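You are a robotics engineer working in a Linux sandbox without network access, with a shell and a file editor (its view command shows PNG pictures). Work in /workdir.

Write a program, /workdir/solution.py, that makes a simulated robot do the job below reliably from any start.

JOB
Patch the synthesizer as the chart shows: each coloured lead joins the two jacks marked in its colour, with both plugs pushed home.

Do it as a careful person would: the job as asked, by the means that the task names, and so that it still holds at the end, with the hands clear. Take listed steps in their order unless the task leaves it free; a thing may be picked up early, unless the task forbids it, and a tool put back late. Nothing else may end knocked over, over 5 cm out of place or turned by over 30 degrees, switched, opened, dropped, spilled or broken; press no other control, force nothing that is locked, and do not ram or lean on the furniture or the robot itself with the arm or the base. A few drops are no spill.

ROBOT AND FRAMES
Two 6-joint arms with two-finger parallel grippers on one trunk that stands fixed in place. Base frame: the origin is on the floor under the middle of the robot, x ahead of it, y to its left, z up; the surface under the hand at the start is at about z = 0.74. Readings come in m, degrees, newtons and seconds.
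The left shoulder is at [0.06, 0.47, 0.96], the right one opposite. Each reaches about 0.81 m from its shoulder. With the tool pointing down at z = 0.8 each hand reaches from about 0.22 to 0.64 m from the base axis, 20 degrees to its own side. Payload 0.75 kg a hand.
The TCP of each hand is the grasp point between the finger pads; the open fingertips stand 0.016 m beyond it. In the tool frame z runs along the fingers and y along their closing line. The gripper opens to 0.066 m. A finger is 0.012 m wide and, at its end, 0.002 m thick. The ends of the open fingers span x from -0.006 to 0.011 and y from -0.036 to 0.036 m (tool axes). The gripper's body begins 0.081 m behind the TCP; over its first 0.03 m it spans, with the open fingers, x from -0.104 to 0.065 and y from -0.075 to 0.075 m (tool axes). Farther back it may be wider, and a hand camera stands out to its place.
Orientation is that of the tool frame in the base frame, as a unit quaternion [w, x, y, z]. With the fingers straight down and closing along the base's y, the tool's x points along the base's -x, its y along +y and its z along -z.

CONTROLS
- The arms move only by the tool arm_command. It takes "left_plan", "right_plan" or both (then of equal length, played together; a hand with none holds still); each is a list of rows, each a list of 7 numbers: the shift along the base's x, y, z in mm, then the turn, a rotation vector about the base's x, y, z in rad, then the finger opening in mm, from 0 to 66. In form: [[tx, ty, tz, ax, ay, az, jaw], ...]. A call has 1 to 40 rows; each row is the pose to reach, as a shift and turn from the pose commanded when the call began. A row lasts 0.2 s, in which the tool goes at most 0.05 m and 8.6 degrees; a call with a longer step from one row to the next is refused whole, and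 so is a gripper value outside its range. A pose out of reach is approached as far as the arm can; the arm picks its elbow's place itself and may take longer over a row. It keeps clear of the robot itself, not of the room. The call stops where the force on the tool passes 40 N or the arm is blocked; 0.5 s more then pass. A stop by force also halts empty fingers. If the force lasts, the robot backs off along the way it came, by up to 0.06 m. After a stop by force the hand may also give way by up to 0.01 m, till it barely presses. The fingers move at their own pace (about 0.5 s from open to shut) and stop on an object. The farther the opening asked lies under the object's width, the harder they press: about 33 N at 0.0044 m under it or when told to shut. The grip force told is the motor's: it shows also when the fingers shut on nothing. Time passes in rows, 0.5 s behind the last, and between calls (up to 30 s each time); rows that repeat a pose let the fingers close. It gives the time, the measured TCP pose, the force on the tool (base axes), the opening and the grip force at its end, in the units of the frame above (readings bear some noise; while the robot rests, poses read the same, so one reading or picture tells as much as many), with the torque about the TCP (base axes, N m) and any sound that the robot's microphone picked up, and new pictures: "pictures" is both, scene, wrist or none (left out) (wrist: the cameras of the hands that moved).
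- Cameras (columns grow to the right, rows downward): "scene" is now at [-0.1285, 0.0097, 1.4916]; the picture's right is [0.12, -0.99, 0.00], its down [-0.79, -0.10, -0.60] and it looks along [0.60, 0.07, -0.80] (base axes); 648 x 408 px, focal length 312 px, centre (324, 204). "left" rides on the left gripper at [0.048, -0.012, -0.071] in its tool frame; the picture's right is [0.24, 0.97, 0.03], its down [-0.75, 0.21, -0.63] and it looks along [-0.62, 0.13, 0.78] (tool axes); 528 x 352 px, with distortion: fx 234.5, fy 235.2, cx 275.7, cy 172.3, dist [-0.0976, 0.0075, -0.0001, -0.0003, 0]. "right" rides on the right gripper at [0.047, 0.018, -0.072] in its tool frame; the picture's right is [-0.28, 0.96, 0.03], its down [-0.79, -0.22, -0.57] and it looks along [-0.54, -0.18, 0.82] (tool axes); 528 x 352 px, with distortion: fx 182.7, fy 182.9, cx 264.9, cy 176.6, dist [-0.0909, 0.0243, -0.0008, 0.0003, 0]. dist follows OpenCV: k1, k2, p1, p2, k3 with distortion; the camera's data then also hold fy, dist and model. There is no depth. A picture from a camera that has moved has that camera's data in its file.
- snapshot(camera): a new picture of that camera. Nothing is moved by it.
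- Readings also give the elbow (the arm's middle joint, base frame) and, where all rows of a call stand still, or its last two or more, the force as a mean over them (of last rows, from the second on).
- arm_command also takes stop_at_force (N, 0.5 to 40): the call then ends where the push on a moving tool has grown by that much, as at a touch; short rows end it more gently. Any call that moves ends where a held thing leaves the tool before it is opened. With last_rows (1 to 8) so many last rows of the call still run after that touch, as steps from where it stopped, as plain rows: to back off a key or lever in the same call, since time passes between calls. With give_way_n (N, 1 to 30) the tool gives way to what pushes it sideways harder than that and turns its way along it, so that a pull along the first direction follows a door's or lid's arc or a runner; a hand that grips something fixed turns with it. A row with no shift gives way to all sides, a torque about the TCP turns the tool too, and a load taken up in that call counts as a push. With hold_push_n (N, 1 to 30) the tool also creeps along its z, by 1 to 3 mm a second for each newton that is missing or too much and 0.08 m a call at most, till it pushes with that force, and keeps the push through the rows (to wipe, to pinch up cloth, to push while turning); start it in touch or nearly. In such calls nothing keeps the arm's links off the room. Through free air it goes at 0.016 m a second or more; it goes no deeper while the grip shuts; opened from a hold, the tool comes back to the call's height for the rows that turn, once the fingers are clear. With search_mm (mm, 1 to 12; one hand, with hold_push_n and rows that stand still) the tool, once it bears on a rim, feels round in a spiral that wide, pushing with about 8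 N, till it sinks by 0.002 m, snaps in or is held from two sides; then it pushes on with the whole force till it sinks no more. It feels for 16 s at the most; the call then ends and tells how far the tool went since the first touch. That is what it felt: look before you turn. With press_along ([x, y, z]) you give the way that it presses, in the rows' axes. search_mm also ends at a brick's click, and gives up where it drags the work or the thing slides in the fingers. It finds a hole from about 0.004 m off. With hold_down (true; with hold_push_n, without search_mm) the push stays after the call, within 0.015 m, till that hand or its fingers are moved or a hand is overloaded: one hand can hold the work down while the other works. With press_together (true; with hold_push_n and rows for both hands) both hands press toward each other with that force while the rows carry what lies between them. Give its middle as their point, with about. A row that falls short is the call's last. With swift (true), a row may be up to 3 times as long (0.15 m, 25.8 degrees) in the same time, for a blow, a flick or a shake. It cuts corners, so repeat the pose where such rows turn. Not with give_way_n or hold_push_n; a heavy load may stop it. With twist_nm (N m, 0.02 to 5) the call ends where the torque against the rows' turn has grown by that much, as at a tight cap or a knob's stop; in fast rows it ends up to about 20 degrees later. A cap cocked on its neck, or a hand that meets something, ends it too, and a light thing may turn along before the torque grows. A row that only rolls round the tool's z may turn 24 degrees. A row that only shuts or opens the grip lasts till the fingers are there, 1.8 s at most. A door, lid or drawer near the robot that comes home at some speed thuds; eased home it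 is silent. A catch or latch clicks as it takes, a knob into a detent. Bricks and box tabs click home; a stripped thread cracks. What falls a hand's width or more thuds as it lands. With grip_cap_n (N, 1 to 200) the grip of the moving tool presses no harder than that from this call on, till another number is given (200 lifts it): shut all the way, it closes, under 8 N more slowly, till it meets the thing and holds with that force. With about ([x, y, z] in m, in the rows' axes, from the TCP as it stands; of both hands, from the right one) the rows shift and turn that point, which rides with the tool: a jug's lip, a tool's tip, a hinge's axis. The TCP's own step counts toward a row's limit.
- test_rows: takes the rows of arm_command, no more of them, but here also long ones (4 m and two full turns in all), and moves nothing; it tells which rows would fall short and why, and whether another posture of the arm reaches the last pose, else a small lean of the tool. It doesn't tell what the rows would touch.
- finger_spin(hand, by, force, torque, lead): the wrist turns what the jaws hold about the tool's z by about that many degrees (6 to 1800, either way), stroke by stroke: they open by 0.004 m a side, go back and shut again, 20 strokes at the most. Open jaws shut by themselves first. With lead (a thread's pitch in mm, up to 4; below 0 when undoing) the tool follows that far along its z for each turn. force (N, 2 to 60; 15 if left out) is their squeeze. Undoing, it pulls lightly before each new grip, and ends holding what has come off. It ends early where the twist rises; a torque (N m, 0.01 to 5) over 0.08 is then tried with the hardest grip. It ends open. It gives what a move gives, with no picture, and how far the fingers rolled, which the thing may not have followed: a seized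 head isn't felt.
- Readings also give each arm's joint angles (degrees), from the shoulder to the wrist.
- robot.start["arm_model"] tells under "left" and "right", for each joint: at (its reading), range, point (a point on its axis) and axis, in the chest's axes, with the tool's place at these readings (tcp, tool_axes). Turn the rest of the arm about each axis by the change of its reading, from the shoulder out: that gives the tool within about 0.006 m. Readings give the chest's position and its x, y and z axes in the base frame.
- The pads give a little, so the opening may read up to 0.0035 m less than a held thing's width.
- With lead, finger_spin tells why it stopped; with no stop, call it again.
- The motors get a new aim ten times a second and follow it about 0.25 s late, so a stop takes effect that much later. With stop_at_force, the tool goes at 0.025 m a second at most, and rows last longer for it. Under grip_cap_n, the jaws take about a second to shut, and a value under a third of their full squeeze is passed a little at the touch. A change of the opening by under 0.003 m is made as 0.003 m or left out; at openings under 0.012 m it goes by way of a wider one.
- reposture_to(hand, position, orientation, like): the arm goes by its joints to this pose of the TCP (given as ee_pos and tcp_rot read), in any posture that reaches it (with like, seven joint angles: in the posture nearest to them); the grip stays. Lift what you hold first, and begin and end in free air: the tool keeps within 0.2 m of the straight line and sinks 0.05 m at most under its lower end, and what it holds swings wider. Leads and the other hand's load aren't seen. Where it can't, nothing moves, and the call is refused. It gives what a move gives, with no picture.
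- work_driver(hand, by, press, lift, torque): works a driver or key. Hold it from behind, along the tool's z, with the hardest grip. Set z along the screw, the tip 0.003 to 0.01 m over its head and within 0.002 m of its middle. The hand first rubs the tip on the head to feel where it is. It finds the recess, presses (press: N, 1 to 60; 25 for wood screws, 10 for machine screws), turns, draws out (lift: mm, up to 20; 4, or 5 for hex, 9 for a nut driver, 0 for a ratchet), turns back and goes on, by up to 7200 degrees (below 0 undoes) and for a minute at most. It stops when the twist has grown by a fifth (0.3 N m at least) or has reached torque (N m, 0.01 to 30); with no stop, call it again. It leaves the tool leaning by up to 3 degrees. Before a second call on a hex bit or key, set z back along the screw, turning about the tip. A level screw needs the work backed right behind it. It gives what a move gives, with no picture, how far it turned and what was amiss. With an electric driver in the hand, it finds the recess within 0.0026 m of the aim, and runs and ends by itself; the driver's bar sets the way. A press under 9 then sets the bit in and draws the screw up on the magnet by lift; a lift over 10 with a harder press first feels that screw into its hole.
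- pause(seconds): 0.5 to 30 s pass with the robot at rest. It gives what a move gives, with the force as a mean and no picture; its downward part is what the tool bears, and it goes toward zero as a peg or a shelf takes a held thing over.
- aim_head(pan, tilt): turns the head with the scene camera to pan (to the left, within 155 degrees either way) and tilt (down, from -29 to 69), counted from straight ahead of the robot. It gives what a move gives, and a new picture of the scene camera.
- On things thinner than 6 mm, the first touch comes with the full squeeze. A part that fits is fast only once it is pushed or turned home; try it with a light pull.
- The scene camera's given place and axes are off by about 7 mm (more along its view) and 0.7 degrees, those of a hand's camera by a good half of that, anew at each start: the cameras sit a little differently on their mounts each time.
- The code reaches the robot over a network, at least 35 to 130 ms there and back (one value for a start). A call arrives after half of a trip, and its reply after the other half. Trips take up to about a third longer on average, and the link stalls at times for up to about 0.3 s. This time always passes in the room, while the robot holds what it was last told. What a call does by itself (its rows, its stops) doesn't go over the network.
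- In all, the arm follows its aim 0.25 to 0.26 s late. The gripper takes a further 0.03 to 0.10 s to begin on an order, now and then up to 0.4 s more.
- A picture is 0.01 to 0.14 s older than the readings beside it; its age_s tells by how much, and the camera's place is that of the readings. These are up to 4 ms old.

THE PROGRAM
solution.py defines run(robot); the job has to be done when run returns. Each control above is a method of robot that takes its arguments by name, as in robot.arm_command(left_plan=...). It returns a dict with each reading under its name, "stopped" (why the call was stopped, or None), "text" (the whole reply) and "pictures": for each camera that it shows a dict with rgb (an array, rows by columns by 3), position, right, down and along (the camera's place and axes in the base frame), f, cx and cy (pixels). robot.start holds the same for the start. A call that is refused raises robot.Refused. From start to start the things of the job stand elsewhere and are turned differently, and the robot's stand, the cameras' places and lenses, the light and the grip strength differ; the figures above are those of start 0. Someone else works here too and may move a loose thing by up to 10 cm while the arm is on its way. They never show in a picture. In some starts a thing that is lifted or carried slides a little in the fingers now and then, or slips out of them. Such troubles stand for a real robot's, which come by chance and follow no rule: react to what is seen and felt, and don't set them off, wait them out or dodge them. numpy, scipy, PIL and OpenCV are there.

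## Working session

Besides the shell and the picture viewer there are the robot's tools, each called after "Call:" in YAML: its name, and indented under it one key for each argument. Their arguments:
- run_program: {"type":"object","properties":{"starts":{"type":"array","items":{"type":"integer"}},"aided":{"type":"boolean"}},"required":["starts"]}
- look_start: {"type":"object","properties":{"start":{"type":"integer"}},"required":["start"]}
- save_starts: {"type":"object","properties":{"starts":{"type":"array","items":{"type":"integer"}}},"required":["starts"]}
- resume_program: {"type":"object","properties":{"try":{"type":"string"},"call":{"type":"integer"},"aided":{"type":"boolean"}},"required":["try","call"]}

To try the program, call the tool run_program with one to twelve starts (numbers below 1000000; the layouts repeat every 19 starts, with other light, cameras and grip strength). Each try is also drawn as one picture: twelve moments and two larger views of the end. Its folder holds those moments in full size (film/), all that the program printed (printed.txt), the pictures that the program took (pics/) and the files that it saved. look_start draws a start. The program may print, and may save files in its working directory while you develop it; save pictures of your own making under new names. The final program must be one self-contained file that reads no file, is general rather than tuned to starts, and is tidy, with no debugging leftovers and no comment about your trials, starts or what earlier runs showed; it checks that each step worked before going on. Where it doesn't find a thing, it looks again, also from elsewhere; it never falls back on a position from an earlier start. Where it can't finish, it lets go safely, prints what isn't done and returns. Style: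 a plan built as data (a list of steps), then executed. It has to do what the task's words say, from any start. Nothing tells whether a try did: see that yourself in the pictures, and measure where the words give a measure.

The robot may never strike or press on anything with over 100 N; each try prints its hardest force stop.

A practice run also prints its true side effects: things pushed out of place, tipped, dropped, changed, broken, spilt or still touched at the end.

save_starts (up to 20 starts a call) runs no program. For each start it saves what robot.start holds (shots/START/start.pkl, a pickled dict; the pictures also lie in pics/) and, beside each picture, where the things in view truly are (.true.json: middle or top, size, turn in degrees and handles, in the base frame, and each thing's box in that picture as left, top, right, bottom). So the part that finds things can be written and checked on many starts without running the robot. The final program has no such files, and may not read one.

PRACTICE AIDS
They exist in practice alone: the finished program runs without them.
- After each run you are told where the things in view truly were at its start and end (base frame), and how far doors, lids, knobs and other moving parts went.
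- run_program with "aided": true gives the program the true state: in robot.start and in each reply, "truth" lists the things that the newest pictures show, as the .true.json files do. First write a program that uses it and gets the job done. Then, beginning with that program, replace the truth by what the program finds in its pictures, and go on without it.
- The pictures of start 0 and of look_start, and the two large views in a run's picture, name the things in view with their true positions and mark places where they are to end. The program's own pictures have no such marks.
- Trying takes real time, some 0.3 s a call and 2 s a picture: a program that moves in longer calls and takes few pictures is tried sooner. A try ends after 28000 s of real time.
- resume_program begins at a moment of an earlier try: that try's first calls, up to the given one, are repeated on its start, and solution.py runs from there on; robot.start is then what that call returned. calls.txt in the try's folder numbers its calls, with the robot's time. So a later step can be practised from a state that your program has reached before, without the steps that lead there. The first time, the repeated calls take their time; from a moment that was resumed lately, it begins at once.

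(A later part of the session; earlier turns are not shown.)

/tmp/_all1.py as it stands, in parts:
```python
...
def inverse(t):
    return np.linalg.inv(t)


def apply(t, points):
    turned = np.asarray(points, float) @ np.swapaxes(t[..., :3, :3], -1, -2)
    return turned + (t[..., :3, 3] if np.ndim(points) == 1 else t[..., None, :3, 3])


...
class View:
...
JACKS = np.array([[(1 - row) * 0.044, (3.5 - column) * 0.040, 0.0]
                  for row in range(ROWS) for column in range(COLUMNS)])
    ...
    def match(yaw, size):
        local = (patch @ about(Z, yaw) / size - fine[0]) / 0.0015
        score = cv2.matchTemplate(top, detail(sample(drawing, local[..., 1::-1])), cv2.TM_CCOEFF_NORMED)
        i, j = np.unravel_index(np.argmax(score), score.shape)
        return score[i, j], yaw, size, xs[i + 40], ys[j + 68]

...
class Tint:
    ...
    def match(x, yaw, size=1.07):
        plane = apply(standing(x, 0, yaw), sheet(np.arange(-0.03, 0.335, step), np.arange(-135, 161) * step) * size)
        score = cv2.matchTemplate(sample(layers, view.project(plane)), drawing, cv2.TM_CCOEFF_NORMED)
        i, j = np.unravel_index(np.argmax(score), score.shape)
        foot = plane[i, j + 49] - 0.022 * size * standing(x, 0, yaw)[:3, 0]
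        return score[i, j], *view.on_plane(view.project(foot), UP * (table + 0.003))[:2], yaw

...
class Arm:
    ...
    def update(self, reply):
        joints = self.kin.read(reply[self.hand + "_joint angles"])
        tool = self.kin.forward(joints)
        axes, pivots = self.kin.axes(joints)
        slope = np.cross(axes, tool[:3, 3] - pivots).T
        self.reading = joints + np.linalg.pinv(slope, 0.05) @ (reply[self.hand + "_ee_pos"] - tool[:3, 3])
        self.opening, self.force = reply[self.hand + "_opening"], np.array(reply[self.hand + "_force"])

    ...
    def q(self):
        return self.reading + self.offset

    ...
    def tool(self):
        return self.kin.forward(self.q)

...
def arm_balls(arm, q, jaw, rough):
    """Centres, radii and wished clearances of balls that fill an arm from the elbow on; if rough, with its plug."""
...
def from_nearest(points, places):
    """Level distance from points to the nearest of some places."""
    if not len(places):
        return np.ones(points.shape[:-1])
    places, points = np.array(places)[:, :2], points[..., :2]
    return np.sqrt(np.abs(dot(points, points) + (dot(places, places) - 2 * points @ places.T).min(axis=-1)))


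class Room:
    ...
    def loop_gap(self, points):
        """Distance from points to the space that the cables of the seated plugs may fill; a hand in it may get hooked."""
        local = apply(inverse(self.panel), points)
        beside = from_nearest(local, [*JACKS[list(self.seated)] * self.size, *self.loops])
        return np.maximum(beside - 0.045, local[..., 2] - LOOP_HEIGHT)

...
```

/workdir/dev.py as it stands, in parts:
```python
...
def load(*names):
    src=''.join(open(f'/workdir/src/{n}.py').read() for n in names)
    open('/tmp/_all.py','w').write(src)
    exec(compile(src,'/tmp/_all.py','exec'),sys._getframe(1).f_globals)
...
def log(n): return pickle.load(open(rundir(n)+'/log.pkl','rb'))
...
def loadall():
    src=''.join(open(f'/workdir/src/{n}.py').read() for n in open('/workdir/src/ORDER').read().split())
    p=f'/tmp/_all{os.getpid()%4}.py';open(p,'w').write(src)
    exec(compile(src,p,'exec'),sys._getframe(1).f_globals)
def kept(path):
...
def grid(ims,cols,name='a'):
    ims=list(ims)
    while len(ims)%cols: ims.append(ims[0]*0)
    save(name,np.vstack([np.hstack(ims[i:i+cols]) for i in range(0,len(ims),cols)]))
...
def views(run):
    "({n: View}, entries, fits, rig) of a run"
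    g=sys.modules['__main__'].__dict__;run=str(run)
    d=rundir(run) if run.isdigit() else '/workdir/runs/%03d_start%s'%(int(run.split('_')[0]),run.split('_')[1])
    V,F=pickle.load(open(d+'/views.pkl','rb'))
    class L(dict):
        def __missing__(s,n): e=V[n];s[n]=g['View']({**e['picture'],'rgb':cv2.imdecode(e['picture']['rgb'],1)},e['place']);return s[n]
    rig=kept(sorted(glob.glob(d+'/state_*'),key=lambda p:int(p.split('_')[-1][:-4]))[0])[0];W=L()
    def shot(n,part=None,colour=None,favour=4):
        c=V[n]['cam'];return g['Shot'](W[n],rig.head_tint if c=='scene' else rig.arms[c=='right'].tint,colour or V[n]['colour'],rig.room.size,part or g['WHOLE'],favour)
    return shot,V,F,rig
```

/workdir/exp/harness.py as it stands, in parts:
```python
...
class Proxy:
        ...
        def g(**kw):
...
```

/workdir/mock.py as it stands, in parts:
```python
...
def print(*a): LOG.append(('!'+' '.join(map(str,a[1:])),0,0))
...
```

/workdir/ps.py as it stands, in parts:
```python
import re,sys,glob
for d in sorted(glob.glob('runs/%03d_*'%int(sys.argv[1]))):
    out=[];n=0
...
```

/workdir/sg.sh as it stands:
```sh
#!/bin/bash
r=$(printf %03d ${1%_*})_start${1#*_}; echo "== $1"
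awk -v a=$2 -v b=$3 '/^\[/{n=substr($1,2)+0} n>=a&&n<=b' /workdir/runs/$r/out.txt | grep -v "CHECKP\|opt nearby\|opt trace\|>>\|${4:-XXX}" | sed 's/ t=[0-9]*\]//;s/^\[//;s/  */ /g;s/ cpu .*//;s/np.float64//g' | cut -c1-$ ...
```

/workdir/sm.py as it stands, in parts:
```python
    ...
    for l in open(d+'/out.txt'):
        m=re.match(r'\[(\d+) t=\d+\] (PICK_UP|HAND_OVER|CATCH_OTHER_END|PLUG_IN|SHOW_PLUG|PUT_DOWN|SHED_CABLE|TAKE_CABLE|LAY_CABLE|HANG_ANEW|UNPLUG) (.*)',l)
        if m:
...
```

```bash
cd /workdir && cat > lo.py <<'E'
from dev import *; loadall()
import re
def load_run(name):
    d='/workdir/runs/%03d_start%s'%(int(name.split('_')[0]),name.split('_')[1])
    L={n:(k,kw,e) for n,k,kw,e in pickle.load(open(d+'/log.pkl','rb'))}
    S=sorted(int(p.split('_')[-1][:-4]) for p in glob.glob(d+'/state_*'))
    return d,L,S
def at(d,L,S,n,cache={}):
    s=max(x for x in S if x<=n)
    if cache.get('k')!=(d,s): cache['k']=(d,s);cache['r']=kept(d+'/state_%d.bin'%s)[0]
    rig=cache['r']
    while 'left_ee_pos' not in L[n][2]: n-=1
    for a in rig.arms: a.update(L[n][2])
    return rig
if __name__=='__main__':
    d,L,S=load_run(sys.argv[1]);h=sys.argv[4]=='r'
    for n in range(int(sys.argv[2]),int(sys.argv[3])+1):
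        rig=at(d,L,S,n);a=rig.arms[h];room=rig.room
        P,R,_=arm_balls(a,a.q[None],a.opening*1e3,False);P=P[0][R>.019];R=R[R>.019]
        loc=apply(inverse(room.panel),P);g=room.loop_gap(P)-R;i=g.argmin()
        print(n,L[n][0][:5],'tcp',(apply(inverse(room.panel),a.tool[:3,3])*1e3).round(),'x',a.tool[:3,0].round(2),'y',a.tool[:3,1].round(2),'z',a.tool[:3,2].round(2),'cam',(loc[0]*1e3).round(),'worst',i,(loc[i]*1e3).round(),round(g[i]*1e3))
E
python lo.py 46_142 1311 1323 r; python lo.py 46_142 1345 1353 r
```

```text
1311 snaps tcp [-111.   -4.  164.] x [-0.42 -0.12 -0.9 ] y [-0.89  0.22  0.39] z [ 0.15  0.97 -0.2 ] cam [-144.  -80.  137.] worst 0 [-144.  -80.  137.] 15
1312 arm_c tcp [-62.   2. 203.] x [-0.17 -0.1  -0.98] y [-0.98  0.1   0.16] z [ 0.09  0.99 -0.12] cam [-78. -75. 165.] worst 0 [-78. -75. 165.] 43
1313 arm_c tcp [-31.  -2. 220.] x [ 0.09 -0.14 -0.99] y [-1.   -0.   -0.09] z [ 0.01  0.99 -0.14] cam [-30. -81. 182.] worst 0 [-30. -81. 182.] 60
1314 arm_c tcp [ -5. -14. 181.] x [ 0.76 -0.32 -0.57] y [-0.65 -0.46 -0.61] z [-0.07  0.83 -0.55] cam [ 38. -90. 188.] worst 0 [ 38. -90. 188.] 66
1315 snaps tcp [ -5. -14. 181.] x [ 0.76 -0.32 -0.57] y [-0.65 -0.46 -0.61] z [-0.07  0.83 -0.55] cam [ 38. -90. 188.] worst 0 [ 38. -90. 188.] 66
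1316 arm_c tcp [-24. -15. 161.] x [ 0.68 -0.35 -0.64] y [-0.72 -0.17 -0.67] z [ 0.13  0.92 -0.37] cam [  1. -98. 151.] worst 0 [  1. -98. 151.] 29
1317 snaps tcp [-24. -15. 161.] x [ 0.68 -0.35 -0.64] y [-0.72 -0.17 -0.67] z [ 0.13  0.92 -0.37] cam [  1. -98. 151.] worst 0 [  1. -98. 151.] 29
1318 arm_c tcp [-45.  35. 144.] x [ 0.65 -0.48 -0.59] y [-0.74 -0.23 -0.63] z [ 0.17  0.85 -0.5 ] cam [-25. -50. 146.] worst 0 [-25. -50. 146.] 24
1319 arm_c tcp [-45.  35. 144.] x [ 0.64 -0.48 -0.59] y [-0.75 -0.22 -0.63] z [ 0.17  0.85 -0.51] cam [-25. -50. 146.] worst 0 [-25. -50. 146.] 24
1320 snaps tcp [-45.  35. 144.] x [ 0.64 -0.48 -0.59] y [-0.75 -0.22 -0.63] z [ 0.17  0.85 -0.51] cam [-25. -50. 146.] worst 0 [-25. -50. 146.] 24
1321 arm_c tcp [ 10.  40. 118.] x [ 0.05 -0.72 -0.7 ] y [-0.85  0.34 -0.41] z [ 0.53  0.61 -0.59] cam [-27. -39. 123.] worst 0 [-27. -39. 123.] 1
1322 arm_c tcp [ 10.  40. 118.] x [ 0.05 -0.72 -0.7 ] y [-0.85  0.34 -0.41] z [ 0.53  0.61 -0.59] cam [-27. -39. 123.] worst 0 [-27. -39. 123.] 1
1323 snaps tcp [ 10.  40. 118.] x [ 0.05 -0.72 -0.7 ] y [-0.85  0.34 -0.41] z [ 0.53  0.61 -0.59] cam [-27. -39. 123.] worst 0 [-27. -39. 123.] 1
1345 arm_c tcp [  9.  41. 117.] x [ 0.05 -0.72 -0.69] y [-0.85  0.34 -0.41] z [ 0.53  0.61 -0.59] cam [-28. -39. 122.] worst 0 [-28. -39. 122.] 0
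1346 arm_c tcp [ -9.  48. 106.] x [-0.15 -0.63 -0.76] y [-0.85  0.48 -0.23] z [ 0.51  0.61 -0.6 ] cam [-54. -27. 110.] worst 0 [-54. -27. 110.] -12
1347 arm_c tcp [-10.  51. 115.] x [-0.3  -0.51 -0.8 ] y [-0.81  0.59 -0.08] z [ 0.51  0.62 -0.59] cam [-63. -18. 118.] worst 0 [-63. -18. 118.] -4
1348 arm_c tcp [ -8.  53. 121.] x [-0.39 -0.43 -0.81] y [-0.76  0.65  0.02] z [ 0.52  0.63 -0.58] cam [-67. -13. 123.] worst 0 [-67. -13. 123.] 1
1349 arm_c tcp [-26.  43.  72.] x [-0.68 -0.18 -0.71] y [-0.53  0.79  0.31] z [ 0.51  0.59 -0.63] cam [-96.  -8.  86.] worst 0 [-96.  -8.  86.] -14
1350 arm_c tcp [-30.  43.  70.] x [-0.68 -0.18 -0.71] y [-0.52  0.8   0.3 ] z [ 0.51  0.58 -0.64] cam [-101.   -7.   84.] worst 0 [-101.   -7.   84.] -10
1351 arm_c tcp [-34.  31.  92.] x [-0.69 -0.18 -0.7 ] y [-0.52  0.8   0.3 ] z [ 0.51  0.57 -0.65] cam [-105.  -18.  106.] worst 0 [-105.  -18.  106.] -11
1352 arm_c tcp [-39.  18. 108.] x [-0.7  -0.19 -0.69] y [-0.51  0.81  0.29] z [ 0.51  0.56 -0.66] cam [-111.  -30.  124.] worst 0 [-111.  -30.  124.] 2
1353 arm_c tcp [-21.  -8. 118.] x [-0.71 -0.2  -0.68] y [-0.5   0.82  0.28] z [ 0.5   0.53 -0.68] cam [-92. -55. 137.] worst 0 [-92. -55. 137.] 15
```

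```bash
cd /workdir && cat > tk.py <<'E'
from dev import *; loadall()
ims=[]
for d in sorted(glob.glob('runs/%03d_*'%int(sys.argv[1]))):
    V,F=pickle.load(open(d+'/views.pkl','rb'))
    ns=[n for n in V if V[n]['who']==sys.argv[2] and V[n]['colour']==sys.argv[3]]
    if not ns: continue
    e=V[ns[int(sys.argv[4])]];im=cv2.imdecode(e['picture']['rgb'],1)
    im=cv2.resize(im[::-1,::-1],(396,264));cv2.putText(im,d[9:]+' %d'%ns[int(sys.argv[4])],(4,13),0,.45,(255,255,0),1);ims.append(im)
grid(ims,4)
E
python tk.py 46 see_slant red -1
```

```text
(no output)
```

View /workdir/v/a.png

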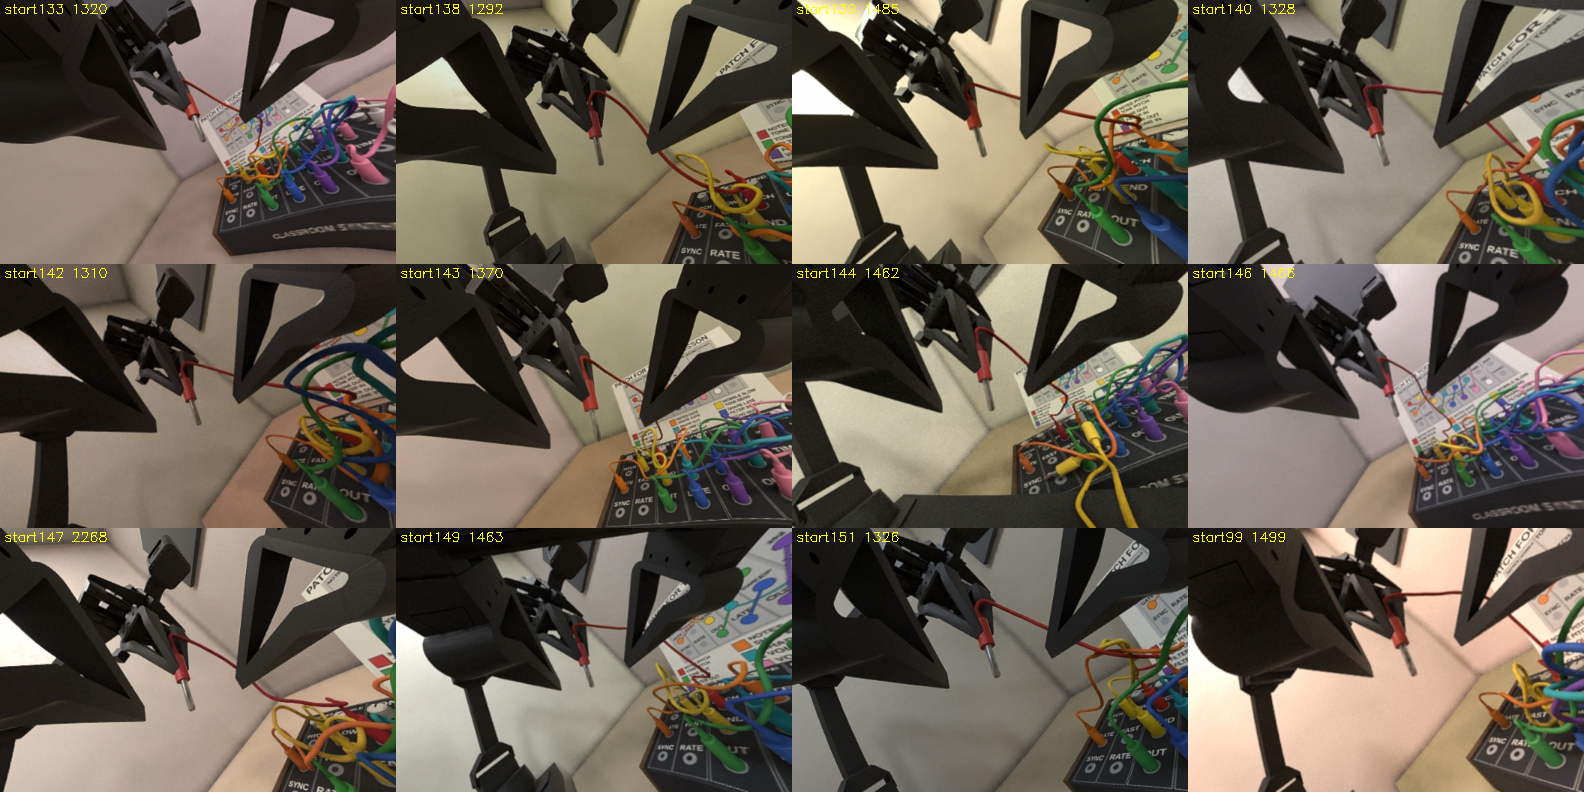

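```bash
cd /workdir && W=170 ./sg.sh 46_144 1262 1312 'fit\|opt\|rings\|loose' | cut -c1-170 | head -60; python lo.py 46_144 1262 1274 r | cut -c1-170; python vw.py 4 0.75 46_144:1232,1235,1274,1275-1282,1311-1315
```

```text
== 46_144
1262 mv withdraw l 411 168 898 e -0.1 -0.2 0.2 F 0 -0 -5 o 23.2
1262 LAY_CABLE right
1263 mv follow r 389 65 916 e 0.5 0.4 -1.1 F 2 2 -0 o 1.4 l 408 237 935 e -0.3 0.7 -0.8 F 4 -3 -2 o 23.2
1264 mv follow r 389 79 937 e -0.6 1.5 3.2 F 6 7 -0 o 1.4 l 415 287 962 e 0.9 -0.5 1.0 F 6 -3 0 o 23.2
1265 mv follow r 383 89 944 e -1.1 0.9 -0.7 F 5 6 -1 o 1.4 l 418 321 980 e 0.4 -0.3 0.7 F -1 -1 -4 o 23.2
1266 mv follow r 374 99 947 e -0.5 -1.0 -3.2 F 1 2 -1 o 1.4 l 418 351 1002 e -0.6 -0.1 0.5 F 0 -1 -5 o 23.2
1267 mv follow r 294 121 864 e 1.8 -1.8 -1.3 F -1 -5 2 o 1.4 l 369 420 1122 e -0.9 0.2 2.0 F 1 1 -4 o 23.2
1268 grip r 36.0 35.3 F 0 -2 3
1269 mv withdraw r 294 113 888 e -0.9 -1.3 -3.0 F 4 8 -3 o 35.6
1270 mv withdraw r 297 103 911 e 0.8 -1.7 -3.1 F 4 9 -3 o 35.6
1271 mv lay_cable r 373 35 897 e -0.1 -0.2 0.1 F 7 10 -1 o 35.6
1272 mv withdraw r 374 27 922 e -0.5 0.5 -1.8 F 0 2 -3 o 35.6
1273 mv withdraw r 377 19 947 e -0.3 -0.1 -2.3 F 1 2 -4 o 35.6
1274 PICK_UP red left
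1275 mv follow l 370 421 1118 e -0.2 0.7 -2.3 F 2 1 3 o 23.2 r 369 -420 1122 e -0.7 0.1 1.9 F 5 3 4 o 35.6
1277 mv follow r 175 -115 907 e -0.6 1.0 -1.7 F 1 -0 2 o 66.1
1279 mv follow r 221 -138 919 e -1.0 -1.5 -0.4 F -0 1 -4 o 66.1
1281 mv follow r 240 -134 857 e -0.2 -0.7 -0.8 F -2 -6 1 o 66.1
1283 mv follow r 240 -170 891 e 0.1 0.4 -2.1 F -4 -4 0 o 66.1
1284 mv follow r 280 -156 867 e -1.4 0.6 1.2 F -4 -4 1 o 66.1
1286 mv follow l 409 358 852 e 0.6 -0.4 -0.2 F -1 0 2 o 65.8
1288 mv follow l 381 319 858 e -0.7 -0.4 0.7 F 6 -2 -3 o 65.8
1290 mv follow r 290 -217 888 e -1.2 0.5 0.7 F 4 5 -2 o 66.1
1291 mv follow r 418 -238 858 e 0.3 -0.1 -1.8 F -6 -4 1 o 66.1
1293 mv follow r 451 -268 853 e -0.8 0.3 0.6 F -7 -2 1 o 66.1
1295 mv follow l 324 337 850 e -0.8 -1.6 0.7 F 6 -3 -2 o 65.8
1296 mv follow l 259 342 853 e -0.9 -0.5 1.6 F 5 -3 -3 o 65.8
1298 mv follow l 222 310 870 e 1.2 -1.3 0.9 F 5 -3 -2 o 65.8
1299 chosen 22.1 right 249 -110 744 entry 0 16.0
1300 mv follow r 244 -99 796 e -0.7 -0.8 0.1 F -1 -1 3 o 20.2
1301 mv pick_up r 245 -99 781 e -0.3 -0.4 0.3 F -4 -4 4 o 20.2
1303 mv pick_up r 248 -98 764 e -0.3 -0.8 -0.5 F -2 -4 4 o 20.2
1305 mv pick_up r 247 -97 764 e -0.7 0.1 -0.7 F -1 -4 -2 o 16.2
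1306 mv pick_up r 249 -96 754 e 0.2 1.2 2.8 F -5 -5 8 o 15.7
1307 grip r 0 5.3 F -6 -6 8
1307 closed held -15.6 -0.0 -0.6 phi 49.8
1308 mv pick_up r 245 -97 798 e -2.3 -1.0 -0.2 F 3 4 -6 o 5.3
1309 mv lift_lead r 246 -97 1145 e 1.0 -0.5 1.5 F 0 2 -4 o 5.3
1309 HAND_OVER right red
1310 mv follow r 284 95 1194 e -1.2 -0.1 -1.1 F -4 -13 -8 o 5.3 l 289 174 1231 e -0.8 -1.5 -0.8 F -5 5 -7 o 43.7
1262 arm_c tcp [  2.  13. 112.] x [-0.32 -0.72 -0.61] y [-0.88 -0.01  0.48] z [-0.36  0.69 -0.63] cam [ -5. -72. 134.] worst 0 [ -5. -72. 134.] 12
1263 arm_c tcp [ 20.  23. 116.] x [-0.52 -0.68 -0.52] y [-0.82  0.22  0.53] z [-0.24  0.7  -0.67] cam [ -3. -56. 145.] worst 0 [ -3. -56. 145.] 23
1264 arm_c tcp [ 21.  38. 136.] x [-0.57 -0.64 -0.51] y [-0.8   0.32  0.5 ] z [-0.16  0.69 -0.7 ] cam [-11. -38. 169.] worst 0 [-11. -38. 169.] 47
1265 arm_c tcp [ 16.  48. 143.] x [-0.59 -0.64 -0.5 ] y [-0.8   0.37  0.48] z [-0.12  0.68 -0.72] cam [-20. -25. 178.] worst 0 [-20. -25. 178.] 56
1266 arm_c tcp [  7.  58. 147.] x [-0.61 -0.63 -0.48] y [-0.79  0.42  0.46] z [-0.09  0.66 -0.75] cam [-32. -12. 184.] worst 0 [-32. -12. 184.] 62
1267 arm_c tcp [-71.  86.  64.] x [-0.74 -0.63 -0.25] y [-0.66  0.59  0.47] z [-0.14  0.51 -0.85] cam [-109.   28.  119.] worst 6 [-26.  -0. 123.] -4
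1268 arm_c tcp [-73.  87.  64.] x [-0.74 -0.62 -0.25] y [-0.66  0.59  0.47] z [-0.15  0.51 -0.85] cam [-111.   29.  119.] worst 6 [-28.   1. 123.] -4
1269 arm_c tcp [-72.  77.  88.] x [-0.74 -0.63 -0.24] y [-0.66  0.59  0.47] z [-0.15  0.51 -0.85] cam [-110.   20.  143.] worst 6 [-26.  -8. 147.] 20
1270 arm_c tcp [-69.  67. 111.] x [-0.74 -0.63 -0.24] y [-0.66  0.59  0.47] z [-0.15  0.5  -0.85] cam [-107.   10.  167.] worst 6 [-24. -18. 171.] 44
1271 arm_c tcp [ 2. -6. 97.] x [-0.74 -0.63 -0.24] y [-0.66  0.59  0.47] z [-0.15  0.5  -0.85] cam [-36. -63. 153.] worst 6 [ 47. -91. 157.] 30
1272 arm_c tcp [  3. -13. 122.] x [-0.74 -0.63 -0.24] y [-0.66  0.59  0.47] z [-0.15  0.51 -0.85] cam [-35. -70. 178.] worst 6 [ 49. -99. 182.] 55
1273 arm_c tcp [  5. -22. 147.] x [-0.74 -0.63 -0.24] y [-0.66  0.59  0.47] z [-0.15  0.51 -0.85] cam [-33. -79. 202.] worst 6 [  50. -107.  206.] 79
1274 snaps tcp [  5. -22. 147.] x [-0.74 -0.63 -0.24] y [-0.66  0.59  0.47] z [-0.15  0.51 -0.85] cam [-33. -79. 202.] worst 6 [  50. -107.  206.] 79
```

View /workdir/v/a.png

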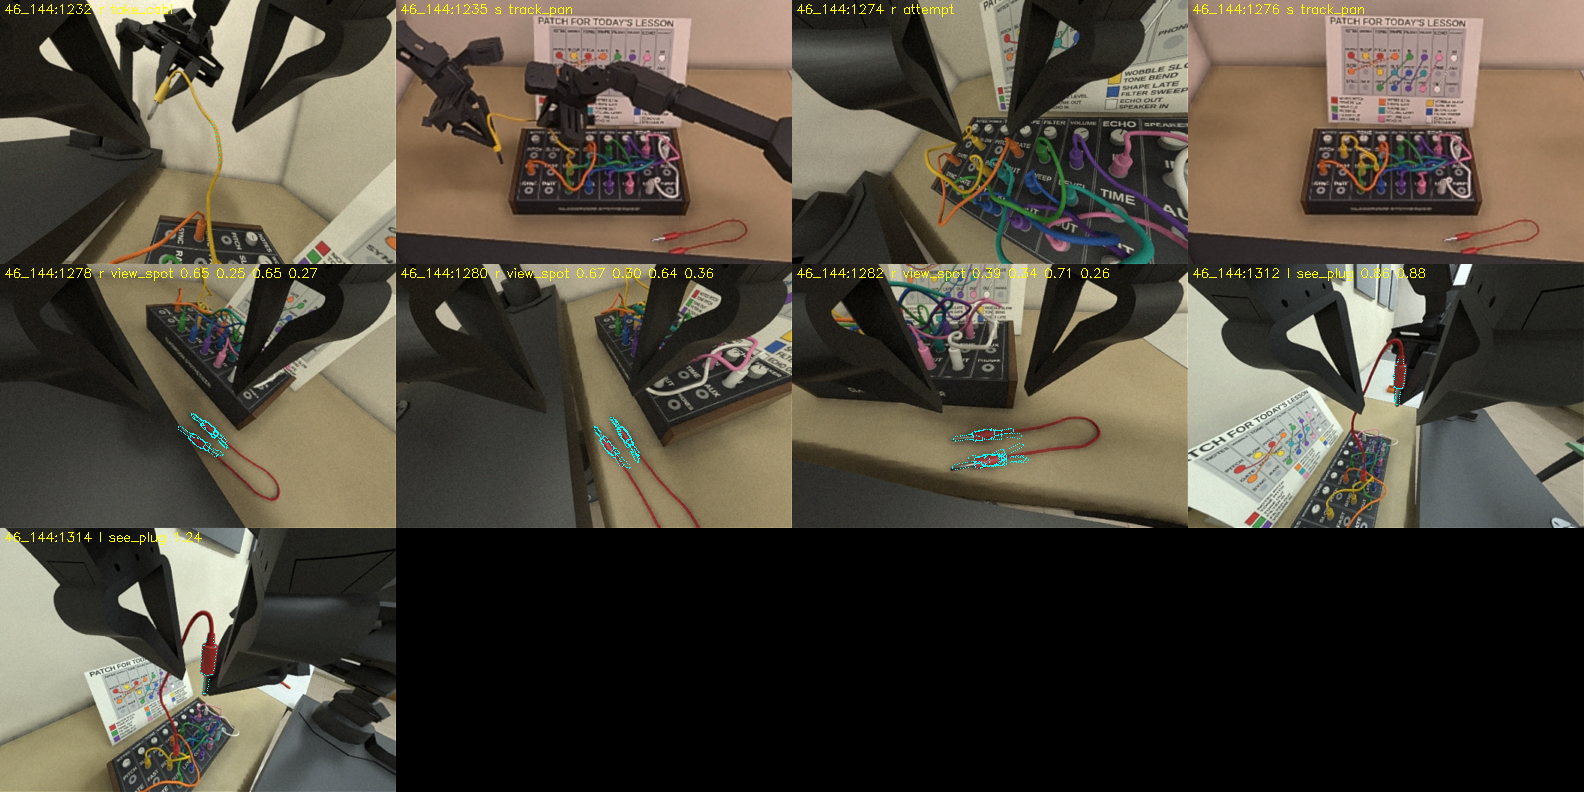

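```bash
cd /workdir && W=170 ./sg.sh 46_144 1321 1463 'fit\|opt\|rings\|loose\| @ \|held' | cut -c1-150 | grep -v "mv brush" | head -70; python vw.py 4 0.75 46_144:1338,1341,1345,1403,1404,1406,1409,1447,1454
```

```text
== 46_144
1321 CATCH_OTHER_END left red
1322 mv follow r 253 73 964 e 0.0 1.0 0.4 F -0 1 2 o 66.1
1324 mv follow r 301 72 909 e -0.7 0.3 -0.8 F -0 1 2 o 66.1
1326 mv follow r 317 87 924 e -1.2 -0.6 -0.1 F -3 -8 3 o 66.1
1335 swing 0.2 -0.3 -0.2 -0.1
1336 mv take r 335 95 927 e -0.6 -1.4 -0.1 F -3 -8 2 o 38.1
1337 grip r 0 4.8 F -1 -8 2
1337 PLUG_IN left red 2
1339 mv follow l 381 75 1079 e 1.6 1.0 0.2 F 0 -2 4 o 13.4 r 320 43 924 e 4.6 -1.0 -13.9 F 12 25 -14 o 4.8
1340 mv follow l 415 110 947 e 1.5 -0.5 0.8 F -1 -1 3 o 13.4 r 274 20 937 e 2.6 1.2 -13.3 F 9 26 -10 o 4.8
1341 mv take_aim l 414 110 898 e 0.1 -0.9 1.3 F 1 -1 3 o 13.4
1344 mv stir l 414 110 868 e 0.6 -0.9 -0.9 F 6 -6 1 o 13.4
1345 mv stir l 414 111 865 e 0.4 0.3 0.2 F 2 -2 1 o 13.4
1399 mv plug_in l 412 112 897 e -0.7 0.0 -1.0 F 0 0 -1 o 13.4
1400 mv withdraw l 409 118 924 e 1.1 1.5 -0.5 F 0 -1 -1 o 13.4
1401 mv withdraw l 406 124 950 e 0.6 0.3 -0.8 F 0 -1 0 o 13.4
1402 mv withdraw l 403 129 976 e 0.7 0.4 -1.3 F 0 -0 -0 o 13.4
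1402 SHOW_PLUG left red
1403 mv follow l 381 124 1261 e -0.4 2.7 0.9 F -2 1 -6 o 13.4 r 372 42 1241 e 0.4 -0.9 -1.9 F 0 1 -4 o 3.9
Trouble: the red plug does not find its jack
1405 RECOVER
1405 PLUG_IN left red 2
1407 mv follow l 337 74 947 e 1.2 0.3 -0.0 F 1 1 2 o 13.4 r 202 -34 947 e -1.1 -0.1 0.1 F 5 5 -2 o 3.9
1408 mv take_aim l 336 74 898 e -0.1 -0.7 0.5 F 2 -2 3 o 13.4
1411 mv stir l 335 74 867 e -1.1 0.3 -2.0 F 4 -8 -2 o 13.4
1412 mv stir l 336 73 866 e -0.1 -0.7 0.6 F -1 3 2 o 13.4
1446 grip l 23 23.5 F 3 -5 -3
1448 mv plug_in l 337 74 843 e -0.0 -0.9 0.4 F -2 0 -4 o 23.5
1449 mv withdraw l 332 77 870 e 0.0 -0.4 0.3 F 1 0 -4 o 23.5
1450 mv withdraw l 328 80 897 e 0.2 -0.7 -0.8 F -0 1 -5 o 23.5
1450 HAND_OVER right red
1451 mv follow r 128 -37 930 e 0.2 -0.4 -2.2 F -0 -6 -0 o 4.2 l 310 76 960 e 0.1 -0.5 -0.7 F -1 -0 -4 o 44.5
1452 mv follow r 174 70 961 e -1.3 -0.8 -2.2 F 1 1 3 o 3.9 l 235 129 996 e 0.8 -0.8 0.1 F 0 -1 2 o 44.5
1455 mv hand_over l 191 90 1006 e -0.4 -0.0 -0.8 F -3 6 -2 o 27.4
1457 mv take l 189 63 1001 e 0.9 0.7 -1.1 F -4 9 -2 o 27.4
1458 grip l 0 13.4 F -4 9 1
1459 grip r 16.0 16.0 F -0 0 4
1460 mv hand_over r 155 53 965 e -1.1 -0.2 0.2 F -1 8 -2 o 16.0
1461 mv hand_over r 143 43 968 e -1.7 0.7 1.2 F 0 8 -3 o 65.8
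1463 TAKE_CABLE left red
```

View /workdir/v/a.png

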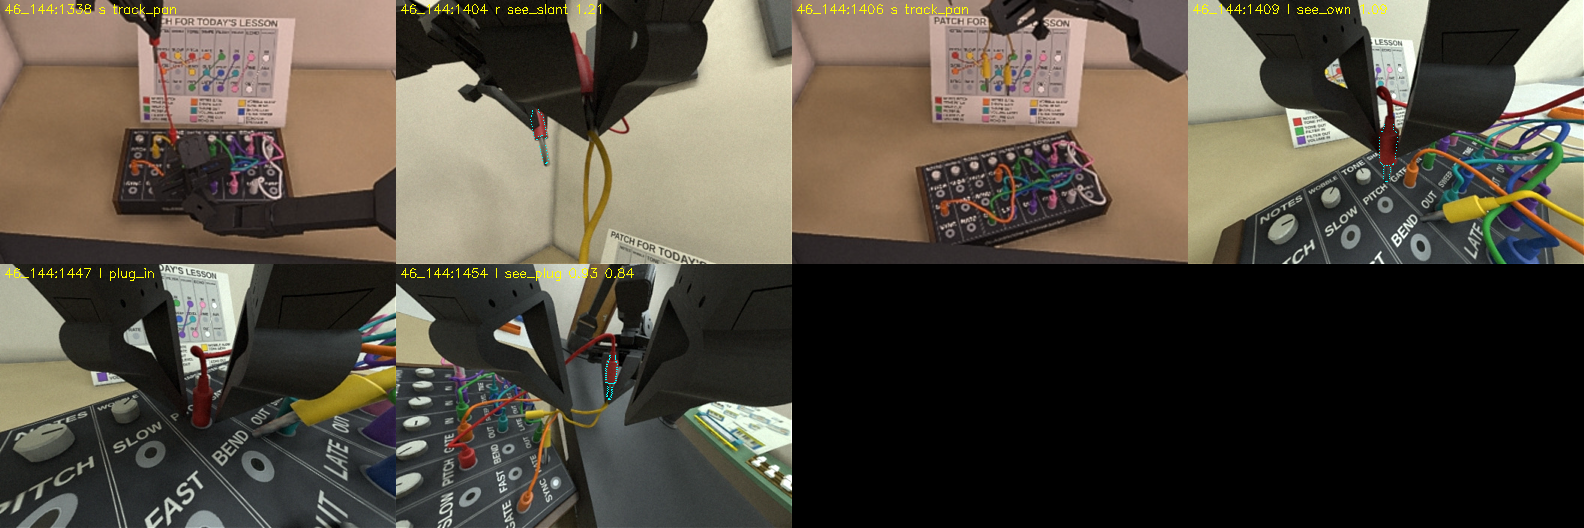

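```bash
cd /workdir && cat > lg.py <<'E'
import re,glob,sys,numpy as np,collections
rows=[]
for d in sorted(sum([glob.glob('runs/%03d_*'%int(r)) for r in sys.argv[2:]],[])):
    act=None;col=None
    for l in open(d+'/out.txt'):
        m=re.match(r'\[(\d+) t=\d+\] ([A-Z_]+) ?(.*)',l)
        if m:
            act=m[2]
            for c in 'red orange yellow green teal blue purple pink white'.split():
                if c in m[3].split(): col=c
        m=re.match(r'\[(\d+) t=\d+\]\s+mv (\w+) (.*)',l)
        if not m: continue
        for h in re.finditer(r'([lr]) (\S+) (\S+) (\S+) e (\S+) (\S+) (\S+) F (\S+) (\S+) (\S+) o (\S+)',m[3]):
            v=np.array(h.groups()[1:],float)
            rows.append((d[6:].replace('start',''),int(m[1]),act,col,m[2],h[1],v))
e=np.array([np.linalg.norm(r[6][3:6]) for r in rows]);f=np.array([r[4]=='follow' for r in rows])
print(len(rows),np.percentile(e[f],[50,90,99,99.5,99.9]))
for r,x in zip(rows,e):
    if x>float(sys.argv[1]) and r[2] and r[4] not in('brush','pull_out','take_anew'): print(*r[:6],r[6][:3].astype(int),'e',r[6][3:6].round().astype(int),'F',r[6][6:9].astype(int),'o',r[6][9])
E
python lg.py 7.5 45 46
```

```text
17585 [ 1.50332964  2.95770173  5.11941391  6.04273932 14.62504908]
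45_120 222 LAY_CABLE white withdraw l [375 -54 941] e [ 6  4 -4] F [10 -9 -5] o 36.2
45_120 647 PUT_DOWN blue follow r [ 478 -264  778] e [5 3 7] F [1 2 9] o 13.1
45_120 958 LAY_CABLE teal withdraw r [365 -32 959] e [ 6 -2 -6] F [ -7 -11  -6] o 36.1
45_120 962 RECOVER green withdraw r [ 412  -66 1000] e [ 7 -2 18] F [-12 -13  -6] o 35.9
45_120 963 RECOVER green withdraw r [ 432  -61 1032] e [ 6 -2 16] F [13 13  5] o 35.9
45_120 1218 TAKE_CABLE orange follow r [446  17 970] e [ 11 -14 -18] F [ -7 -10  -6] o 66.0
45_120 1219 RECOVER orange withdraw r [462  25 968] e [  5 -10 -21] F [-12 -16  -9] o 66.0
45_120 1401 LAY_CABLE yellow withdraw r [365  72 953] e [ 4 -3 -6] F [ 8 11 -2] o 36.2
45_126 208 LAY_CABLE white withdraw l [322 -97 957] e [ 8  2 -6] F [  8 -12  -6] o 36.1
45_126 507 LAY_CABLE purple withdraw l [347 -70 977] e [ 6  3 -7] F [ 2 -3 -6] o 35.9
45_127 755 LAY_CABLE teal withdraw r [365   6 955] e [ 2 -1 -7] F [ 3  3 -8] o 36.7
45_127 759 RECOVER green withdraw r [402 -26 993] e [ 9 -4 18] F [-10 -11  -4] o 36.2
45_127 760 RECOVER green withdraw r [ 419  -21 1037] e [ 9 -2 18] F [-11 -12  -6] o 36.2
45_131 200 LAY_CABLE white withdraw l [379  -7 950] e [ 7  4 -4] F [10 -8 -6] o 36.0
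45_96 789 PICK_UP green lift_lead l [ 513  279 1136] e [  3   0 -10] F [-2  0 -5] o 12.7
45_96 1037 LAY_CABLE orange withdraw r [364  80 894] e [-2 -4 -8] F [ 2  0 -4] o 35.7
45_98 525 LAY_CABLE purple withdraw l [417 -36 949] e [ 7  3 -7] F [ 4 -4 -6] o 36.6
45_98 526 LAY_CABLE purple withdraw l [423 -23 967] e [ 6  4 -8] F [ 4 -4 -7] o 37.0
45_98 1305 LAY_CABLE yellow follow r [445  79 886] e [2 2 8] F [-4 -5  1] o 2.3
45_99 252 RECOVER white withdraw l [ 356  244 1120] e [ 0 -1  7] F [ 0 -1 -4] o 21.1
45_99 257 RECOVER white withdraw r [ 310 -167 1305] e [-2 -2  7] F [5 6 8] o 25.0
46_139 430 HAND_OVER purple follow r [205 -22 915] e [ 8 -3 -3] F [2 0 2] o 5.1
46_139 1011 HAND_OVER green follow l [ 313  224 1235] e [ 5 -1 -6] F [-4  2 -6] o 44.1
46_140 219 LAY_CABLE white follow l [377 -46 856] e [6 4 2] F [-5  9  2] o 3.0
46_140 301 HAND_OVER pink follow r [221  19 917] e [10 -2 -2] F [3 1 2] o 5.1
46_140 693 HAND_OVER teal follow l [438  70 915] e [  5  10 -38] F [ 20 -13 -18] o 43.9
46_140 694 RECOVER teal withdraw l [423  86 920] e [  2   6 -14] F [11 -8 -9] o 43.7
46_142 474 HAND_OVER blue follow r [ 350  154 1186] e [ 0  1 -8] F [ -6 -10  -3] o 4.8
46_142 1352 LAY_CABLE red withdraw r [429 121 902] e [ 1 -3 -9] F [11 16 -6] o 35.8
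46_142 1353 LAY_CABLE red lay_cable r [446  93 912] e [  2  -6 -22] F [ 14  22 -11] o 35.8
46_142 1356 RECOVER red withdraw r [452  98 929] e [  2  -1 -14] F [ -9 -16 -18] o 35.8
46_143 205 LAY_CABLE white follow l [318 -93 863] e [17  5  4] F [-2 10  5] o 2.2
46_144 258 LAY_CABLE white follow l [317 -99 862] e [13  4  3] F [0 6 5] o 2.2
46_144 1147 PLUG_IN yellow follow r [291 126 912] e [11 -4 -5] F [ 8  8 -6] o 5.0
46_144 1148 PLUG_IN yellow follow r [271  92 898] e [50 -8 -2] F [19 20 -5] o 5.3
46_144 1149 RECOVER yellow withdraw r [277  72 907] e [24 -1 -1] F [18 24 -6] o 5.3
46_144 1339 PLUG_IN red follow r [320  43 924] e [  5  -1 -14] F [ 12  25 -14] o 4.8
46_144 1340 PLUG_IN red follow r [274  20 937] e [  3   1 -13] F [  9  26 -10] o 4.8
46_146 198 LAY_CABLE white follow l [387 -38 858] e [9 5 4] F [3 0 4] o 1.4
46_146 295 TAKE_CABLE pink follow l [ 423  109 1025] e [-2 -4 -8] F [ 13 -10  -2] o 11.8
46_147 623 SHOW_PLUG white follow r [ 461 -129 1266] e [ 11 -12   6] F [-2 -8 -5] o 12.5
46_147 623 SHOW_PLUG white follow l [ 459  -50 1236] e [-10 -10 -13] F [-16  14 -13] o 6.6
46_147 624 RECOVER white withdraw r [ 474 -123 1284] e [ 10 -10  -2] F [ -5 -10 -10] o 12.5
46_147 829 PUT_DOWN white follow r [ 502 -273  792] e [11  5 14] F [ 4  2 11] o 12.5
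46_147 831 RECOVER white withdraw r [ 490 -279  810] e [-7 -3 -9] F [ 8  2 -4] o 65.9
46_147 832 RECOVER white withdraw r [ 477 -285  829] e [-7 -3 -9] F [ 6  1 -4] o 65.9
46_147 852 PICK_UP pink follow r [ 398 -157  805] e [ 32 -43  -3] F [ 11 -15   1] o 28.5
46_147 855 RECOVER pink withdraw r [ 392 -156  807] e [ 13 -21  -5] F [ 4 -8 -6] o 27.7
46_147 2679 LAY_CABLE white follow l [ 398 -111  875] e [8 3 3] F [-6 12  1] o 2.0
46_99 1005 PLUG_IN green withdraw l [506  10 882] e [  2   4 -10] F [ 12 -13  -7] o 22.6
46_99 1006 SHED_CABLE green shed_cable l [366  43 895] e [46 13 -1] F [ 25 -18  -8] o 19.6
```

```bash
cd /workdir && cat > ca.py <<'E'
from lo import *
import __main__,lo; __main__.__dict__.update({k:v for k,v in lo.__dict__.items() if not k.startswith('__')})
for d in sorted(sum([glob.glob('runs/%03d_*'%int(r)) for r in sys.argv[1:]],[])):
    name=d[5:].replace('start','');d,L,S=load_run(name);act=None;out=[]
    for l in open(d+'/out.txt'):
        m=re.match(r'\[(\d+) t=\d+\] ([A-Z_]+) ?(.*)',l)
        if m: act=m[2]
        m=re.match(r'\[(\d+) t=\d+\]\s+grip (.) 0 ',l)
        if m and act in('CATCH_OTHER_END','HANG_ANEW'):
            rig=at(d,L,S,int(m[1]));a=rig.arms[m[2]=='r'];room=rig.room;p=apply(inverse(room.panel),a.tool[:3,3])
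            out.append('%d,%d,%d(%d)'%(*(p*100).round(),100*from_nearest(p[None],[*JACKS[list(room.seated)]*room.size,*room.loops])[0]))
    print(name,int(name.split('_')[1])%19,room.panel[:3,3].round(2),' '.join(out[-7:]))
E
python ca.py 45 46; grep -n "JACKS =\|CABLE_LENGTH\b.*=\|TAIL_LENGTH.*=\|CASE_FRONT.*=" src/*.py | head
```

```text
045_120 6 [0.44 0.03 0.8 ] -6,12,13(18) -7,14,12(16) -7,10,13(7) -8,9,13(7) -8,10,12(4) -8,8,12(3) -7,12,14(3)
045_122 8 [0.42 0.1  0.79] -6,5,14(10) -5,4,14(5) -6,3,14(1) -8,-1,19(3) -7,2,14(2) -8,1,13(3) -6,3,14(0)
045_124 10 [0.42 0.1  0.79] 
045_126 12 [ 0.41 -0.02  0.81] -4,-13,13(1) -8,17,12(19) -7,14,13(11) -8,12,13(10) -9,14,12(8) -9,13,11(8) -8,14,13(5)
045_127 13 [0.46 0.09 0.8 ] -7,6,14(12) -8,9,12(11) -9,4,14(5) -9,3,14(4) -8,4,13(4) -8,7,13(3) -7,8,13(3)
045_129 15 [0.38 0.13 0.79] -3,0,14(2) -3,-2,14(1) -1,-2,14(0) -3,-1,13(1) -3,-5,13(0) -3,0,14(2) -5,-1,13(0)
045_131 17 [0.44 0.07 0.81] -8,8,13(14) -8,8,12(10) -10,5,12(5) -7,6,13(4) -8,5,12(3) -8,5,12(3) -7,10,14(4)
045_132 18 [0.44 0.16 0.81] -6,-1,14(4) -8,1,12(4) -9,-1,13(4) -9,0,14(4) -8,-1,12(3) -9,-1,12(4) -10,-2,12(5)
045_96 1 [0.41 0.05 0.8 ] -7,10,14(16) -6,8,13(10) -8,7,13(5) -6,9,13(6) -7,8,13(3) -7,9,13(3) -6,9,14(2)
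045_97 2 [0.44 0.14 0.81] -6,0,13(6) -9,3,12(6) -9,0,13(4) -9,0,13(4) -8,0,12(3) -9,0,12(4) -10,-3,10(3)
045_98 3 [0.49 0.02 0.81] -9,-18,13(2) -13,10,10(14) -10,9,12(8) -10,7,13(7) -12,7,11(6) -12,8,11(7) -12,13,12(9)
045_99 4 [0.47 0.02 0.8 ] -9,-19,12(100) -10,-17,15(100) -13,-17,18(100) -11,-15,13(2) -10,-16,13(2)
046_133 0 [0.51 0.09 0.8 ] -10,4,14(11) -11,6,11(10) -11,2,12(6) -11,3,13(6) -13,2,12(8) -13,2,12(7) -12,6,14(6)
046_138 5 [0.39 0.02 0.79] 1,13,15(19) 0,13,13(15) -2,7,14(5) 0,10,14(8) 1,11,12(7) -1,9,14(3) -3,11,14(2)
046_139 6 [0.44 0.03 0.8 ] -7,10,13(17) -6,6,14(8) -7,11,13(9) -8,11,14(9) -8,8,12(3) -9,9,12(4) -7,12,14(3)
046_140 7 [0.43 0.1  0.79] -6,7,13(13) -6,7,12(8) -9,2,13(4) -8,3,14(3) -8,4,12(3) -7,4,12(2) -7,6,12(1)
046_142 9 [0.47 0.1  0.79] -8,4,13(10) -9,6,12(9) -10,1,14(5) -9,2,13(4) -10,3,13(5) -10,3,13(5) -9,6,13(3)
046_143 10 [0.39 0.04 0.81] -4,11,13(17) -5,11,12(13) -6,9,13(6) -5,8,13(5) -5,9,12(2) -6,10,12(3) -5,11,13(4)
046_144 11 [0.37 0.04 0.8 ] -2,11,14(18) -3,7,11(9) -4,7,13(4) -3,9,13(7) -3,9,13(2) -3,9,13(3) -3,6,13(1)
046_146 13 [0.45 0.09 0.8 ] -7,6,14(12) -8,8,13(11) -9,4,13(5) -8,5,15(4) -8,6,13(3) -8,7,13(3) -7,9,13(3)
046_147 14 [0.48 0.02 0.81] -9,-19,13(7) -10,14,12(17) -10,9,13(8) -10,10,13(9) -11,10,12(7) -11,11,11(7) -9,10,14(5)
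046_149 16 [0.43 0.04 0.79] -5,13,14(19) -7,13,13(15) -7,9,14(7) -7,11,14(9) -9,10,13(5) -8,11,13(5) -6,14,14(5)
046_151 18 [0.44 0.16 0.81] -7,-1,13(5) -8,0,11(3) -8,1,14(3) -9,0,14(4) -9,-1,13(4) -9,0,13(5) -9,-2,12(4)
046_99 4 [0.45 0.03 0.8 ] -10,-16,13(2) -10,13,12(16) -12,9,13(9) -10,10,12(8) -10,10,11(6) -10,9,12(5) -9,13,13(7)
src/panel.py:7:JACKS = np.array([[(1 - row) * 0.044, (3.5 - column) * 0.040, 0.0]
src/panel.py:11:CASE_FRONT, CASE_BACK, CASE_SIDE, CASE_HEIGHT = -0.070, 0.123, 0.178, 0.058
src/plug.py:5:PIN_LENGTH, PIN_RADIUS, BODY_LENGTH, BODY_RADIUS, TAIL_LENGTH = 0.028, 0.003, 0.0255, 0.00665, 0.0365
src/plug.py:6:CABLE_RADIUS, CABLE_LENGTH = 0.0021, 0.308
```

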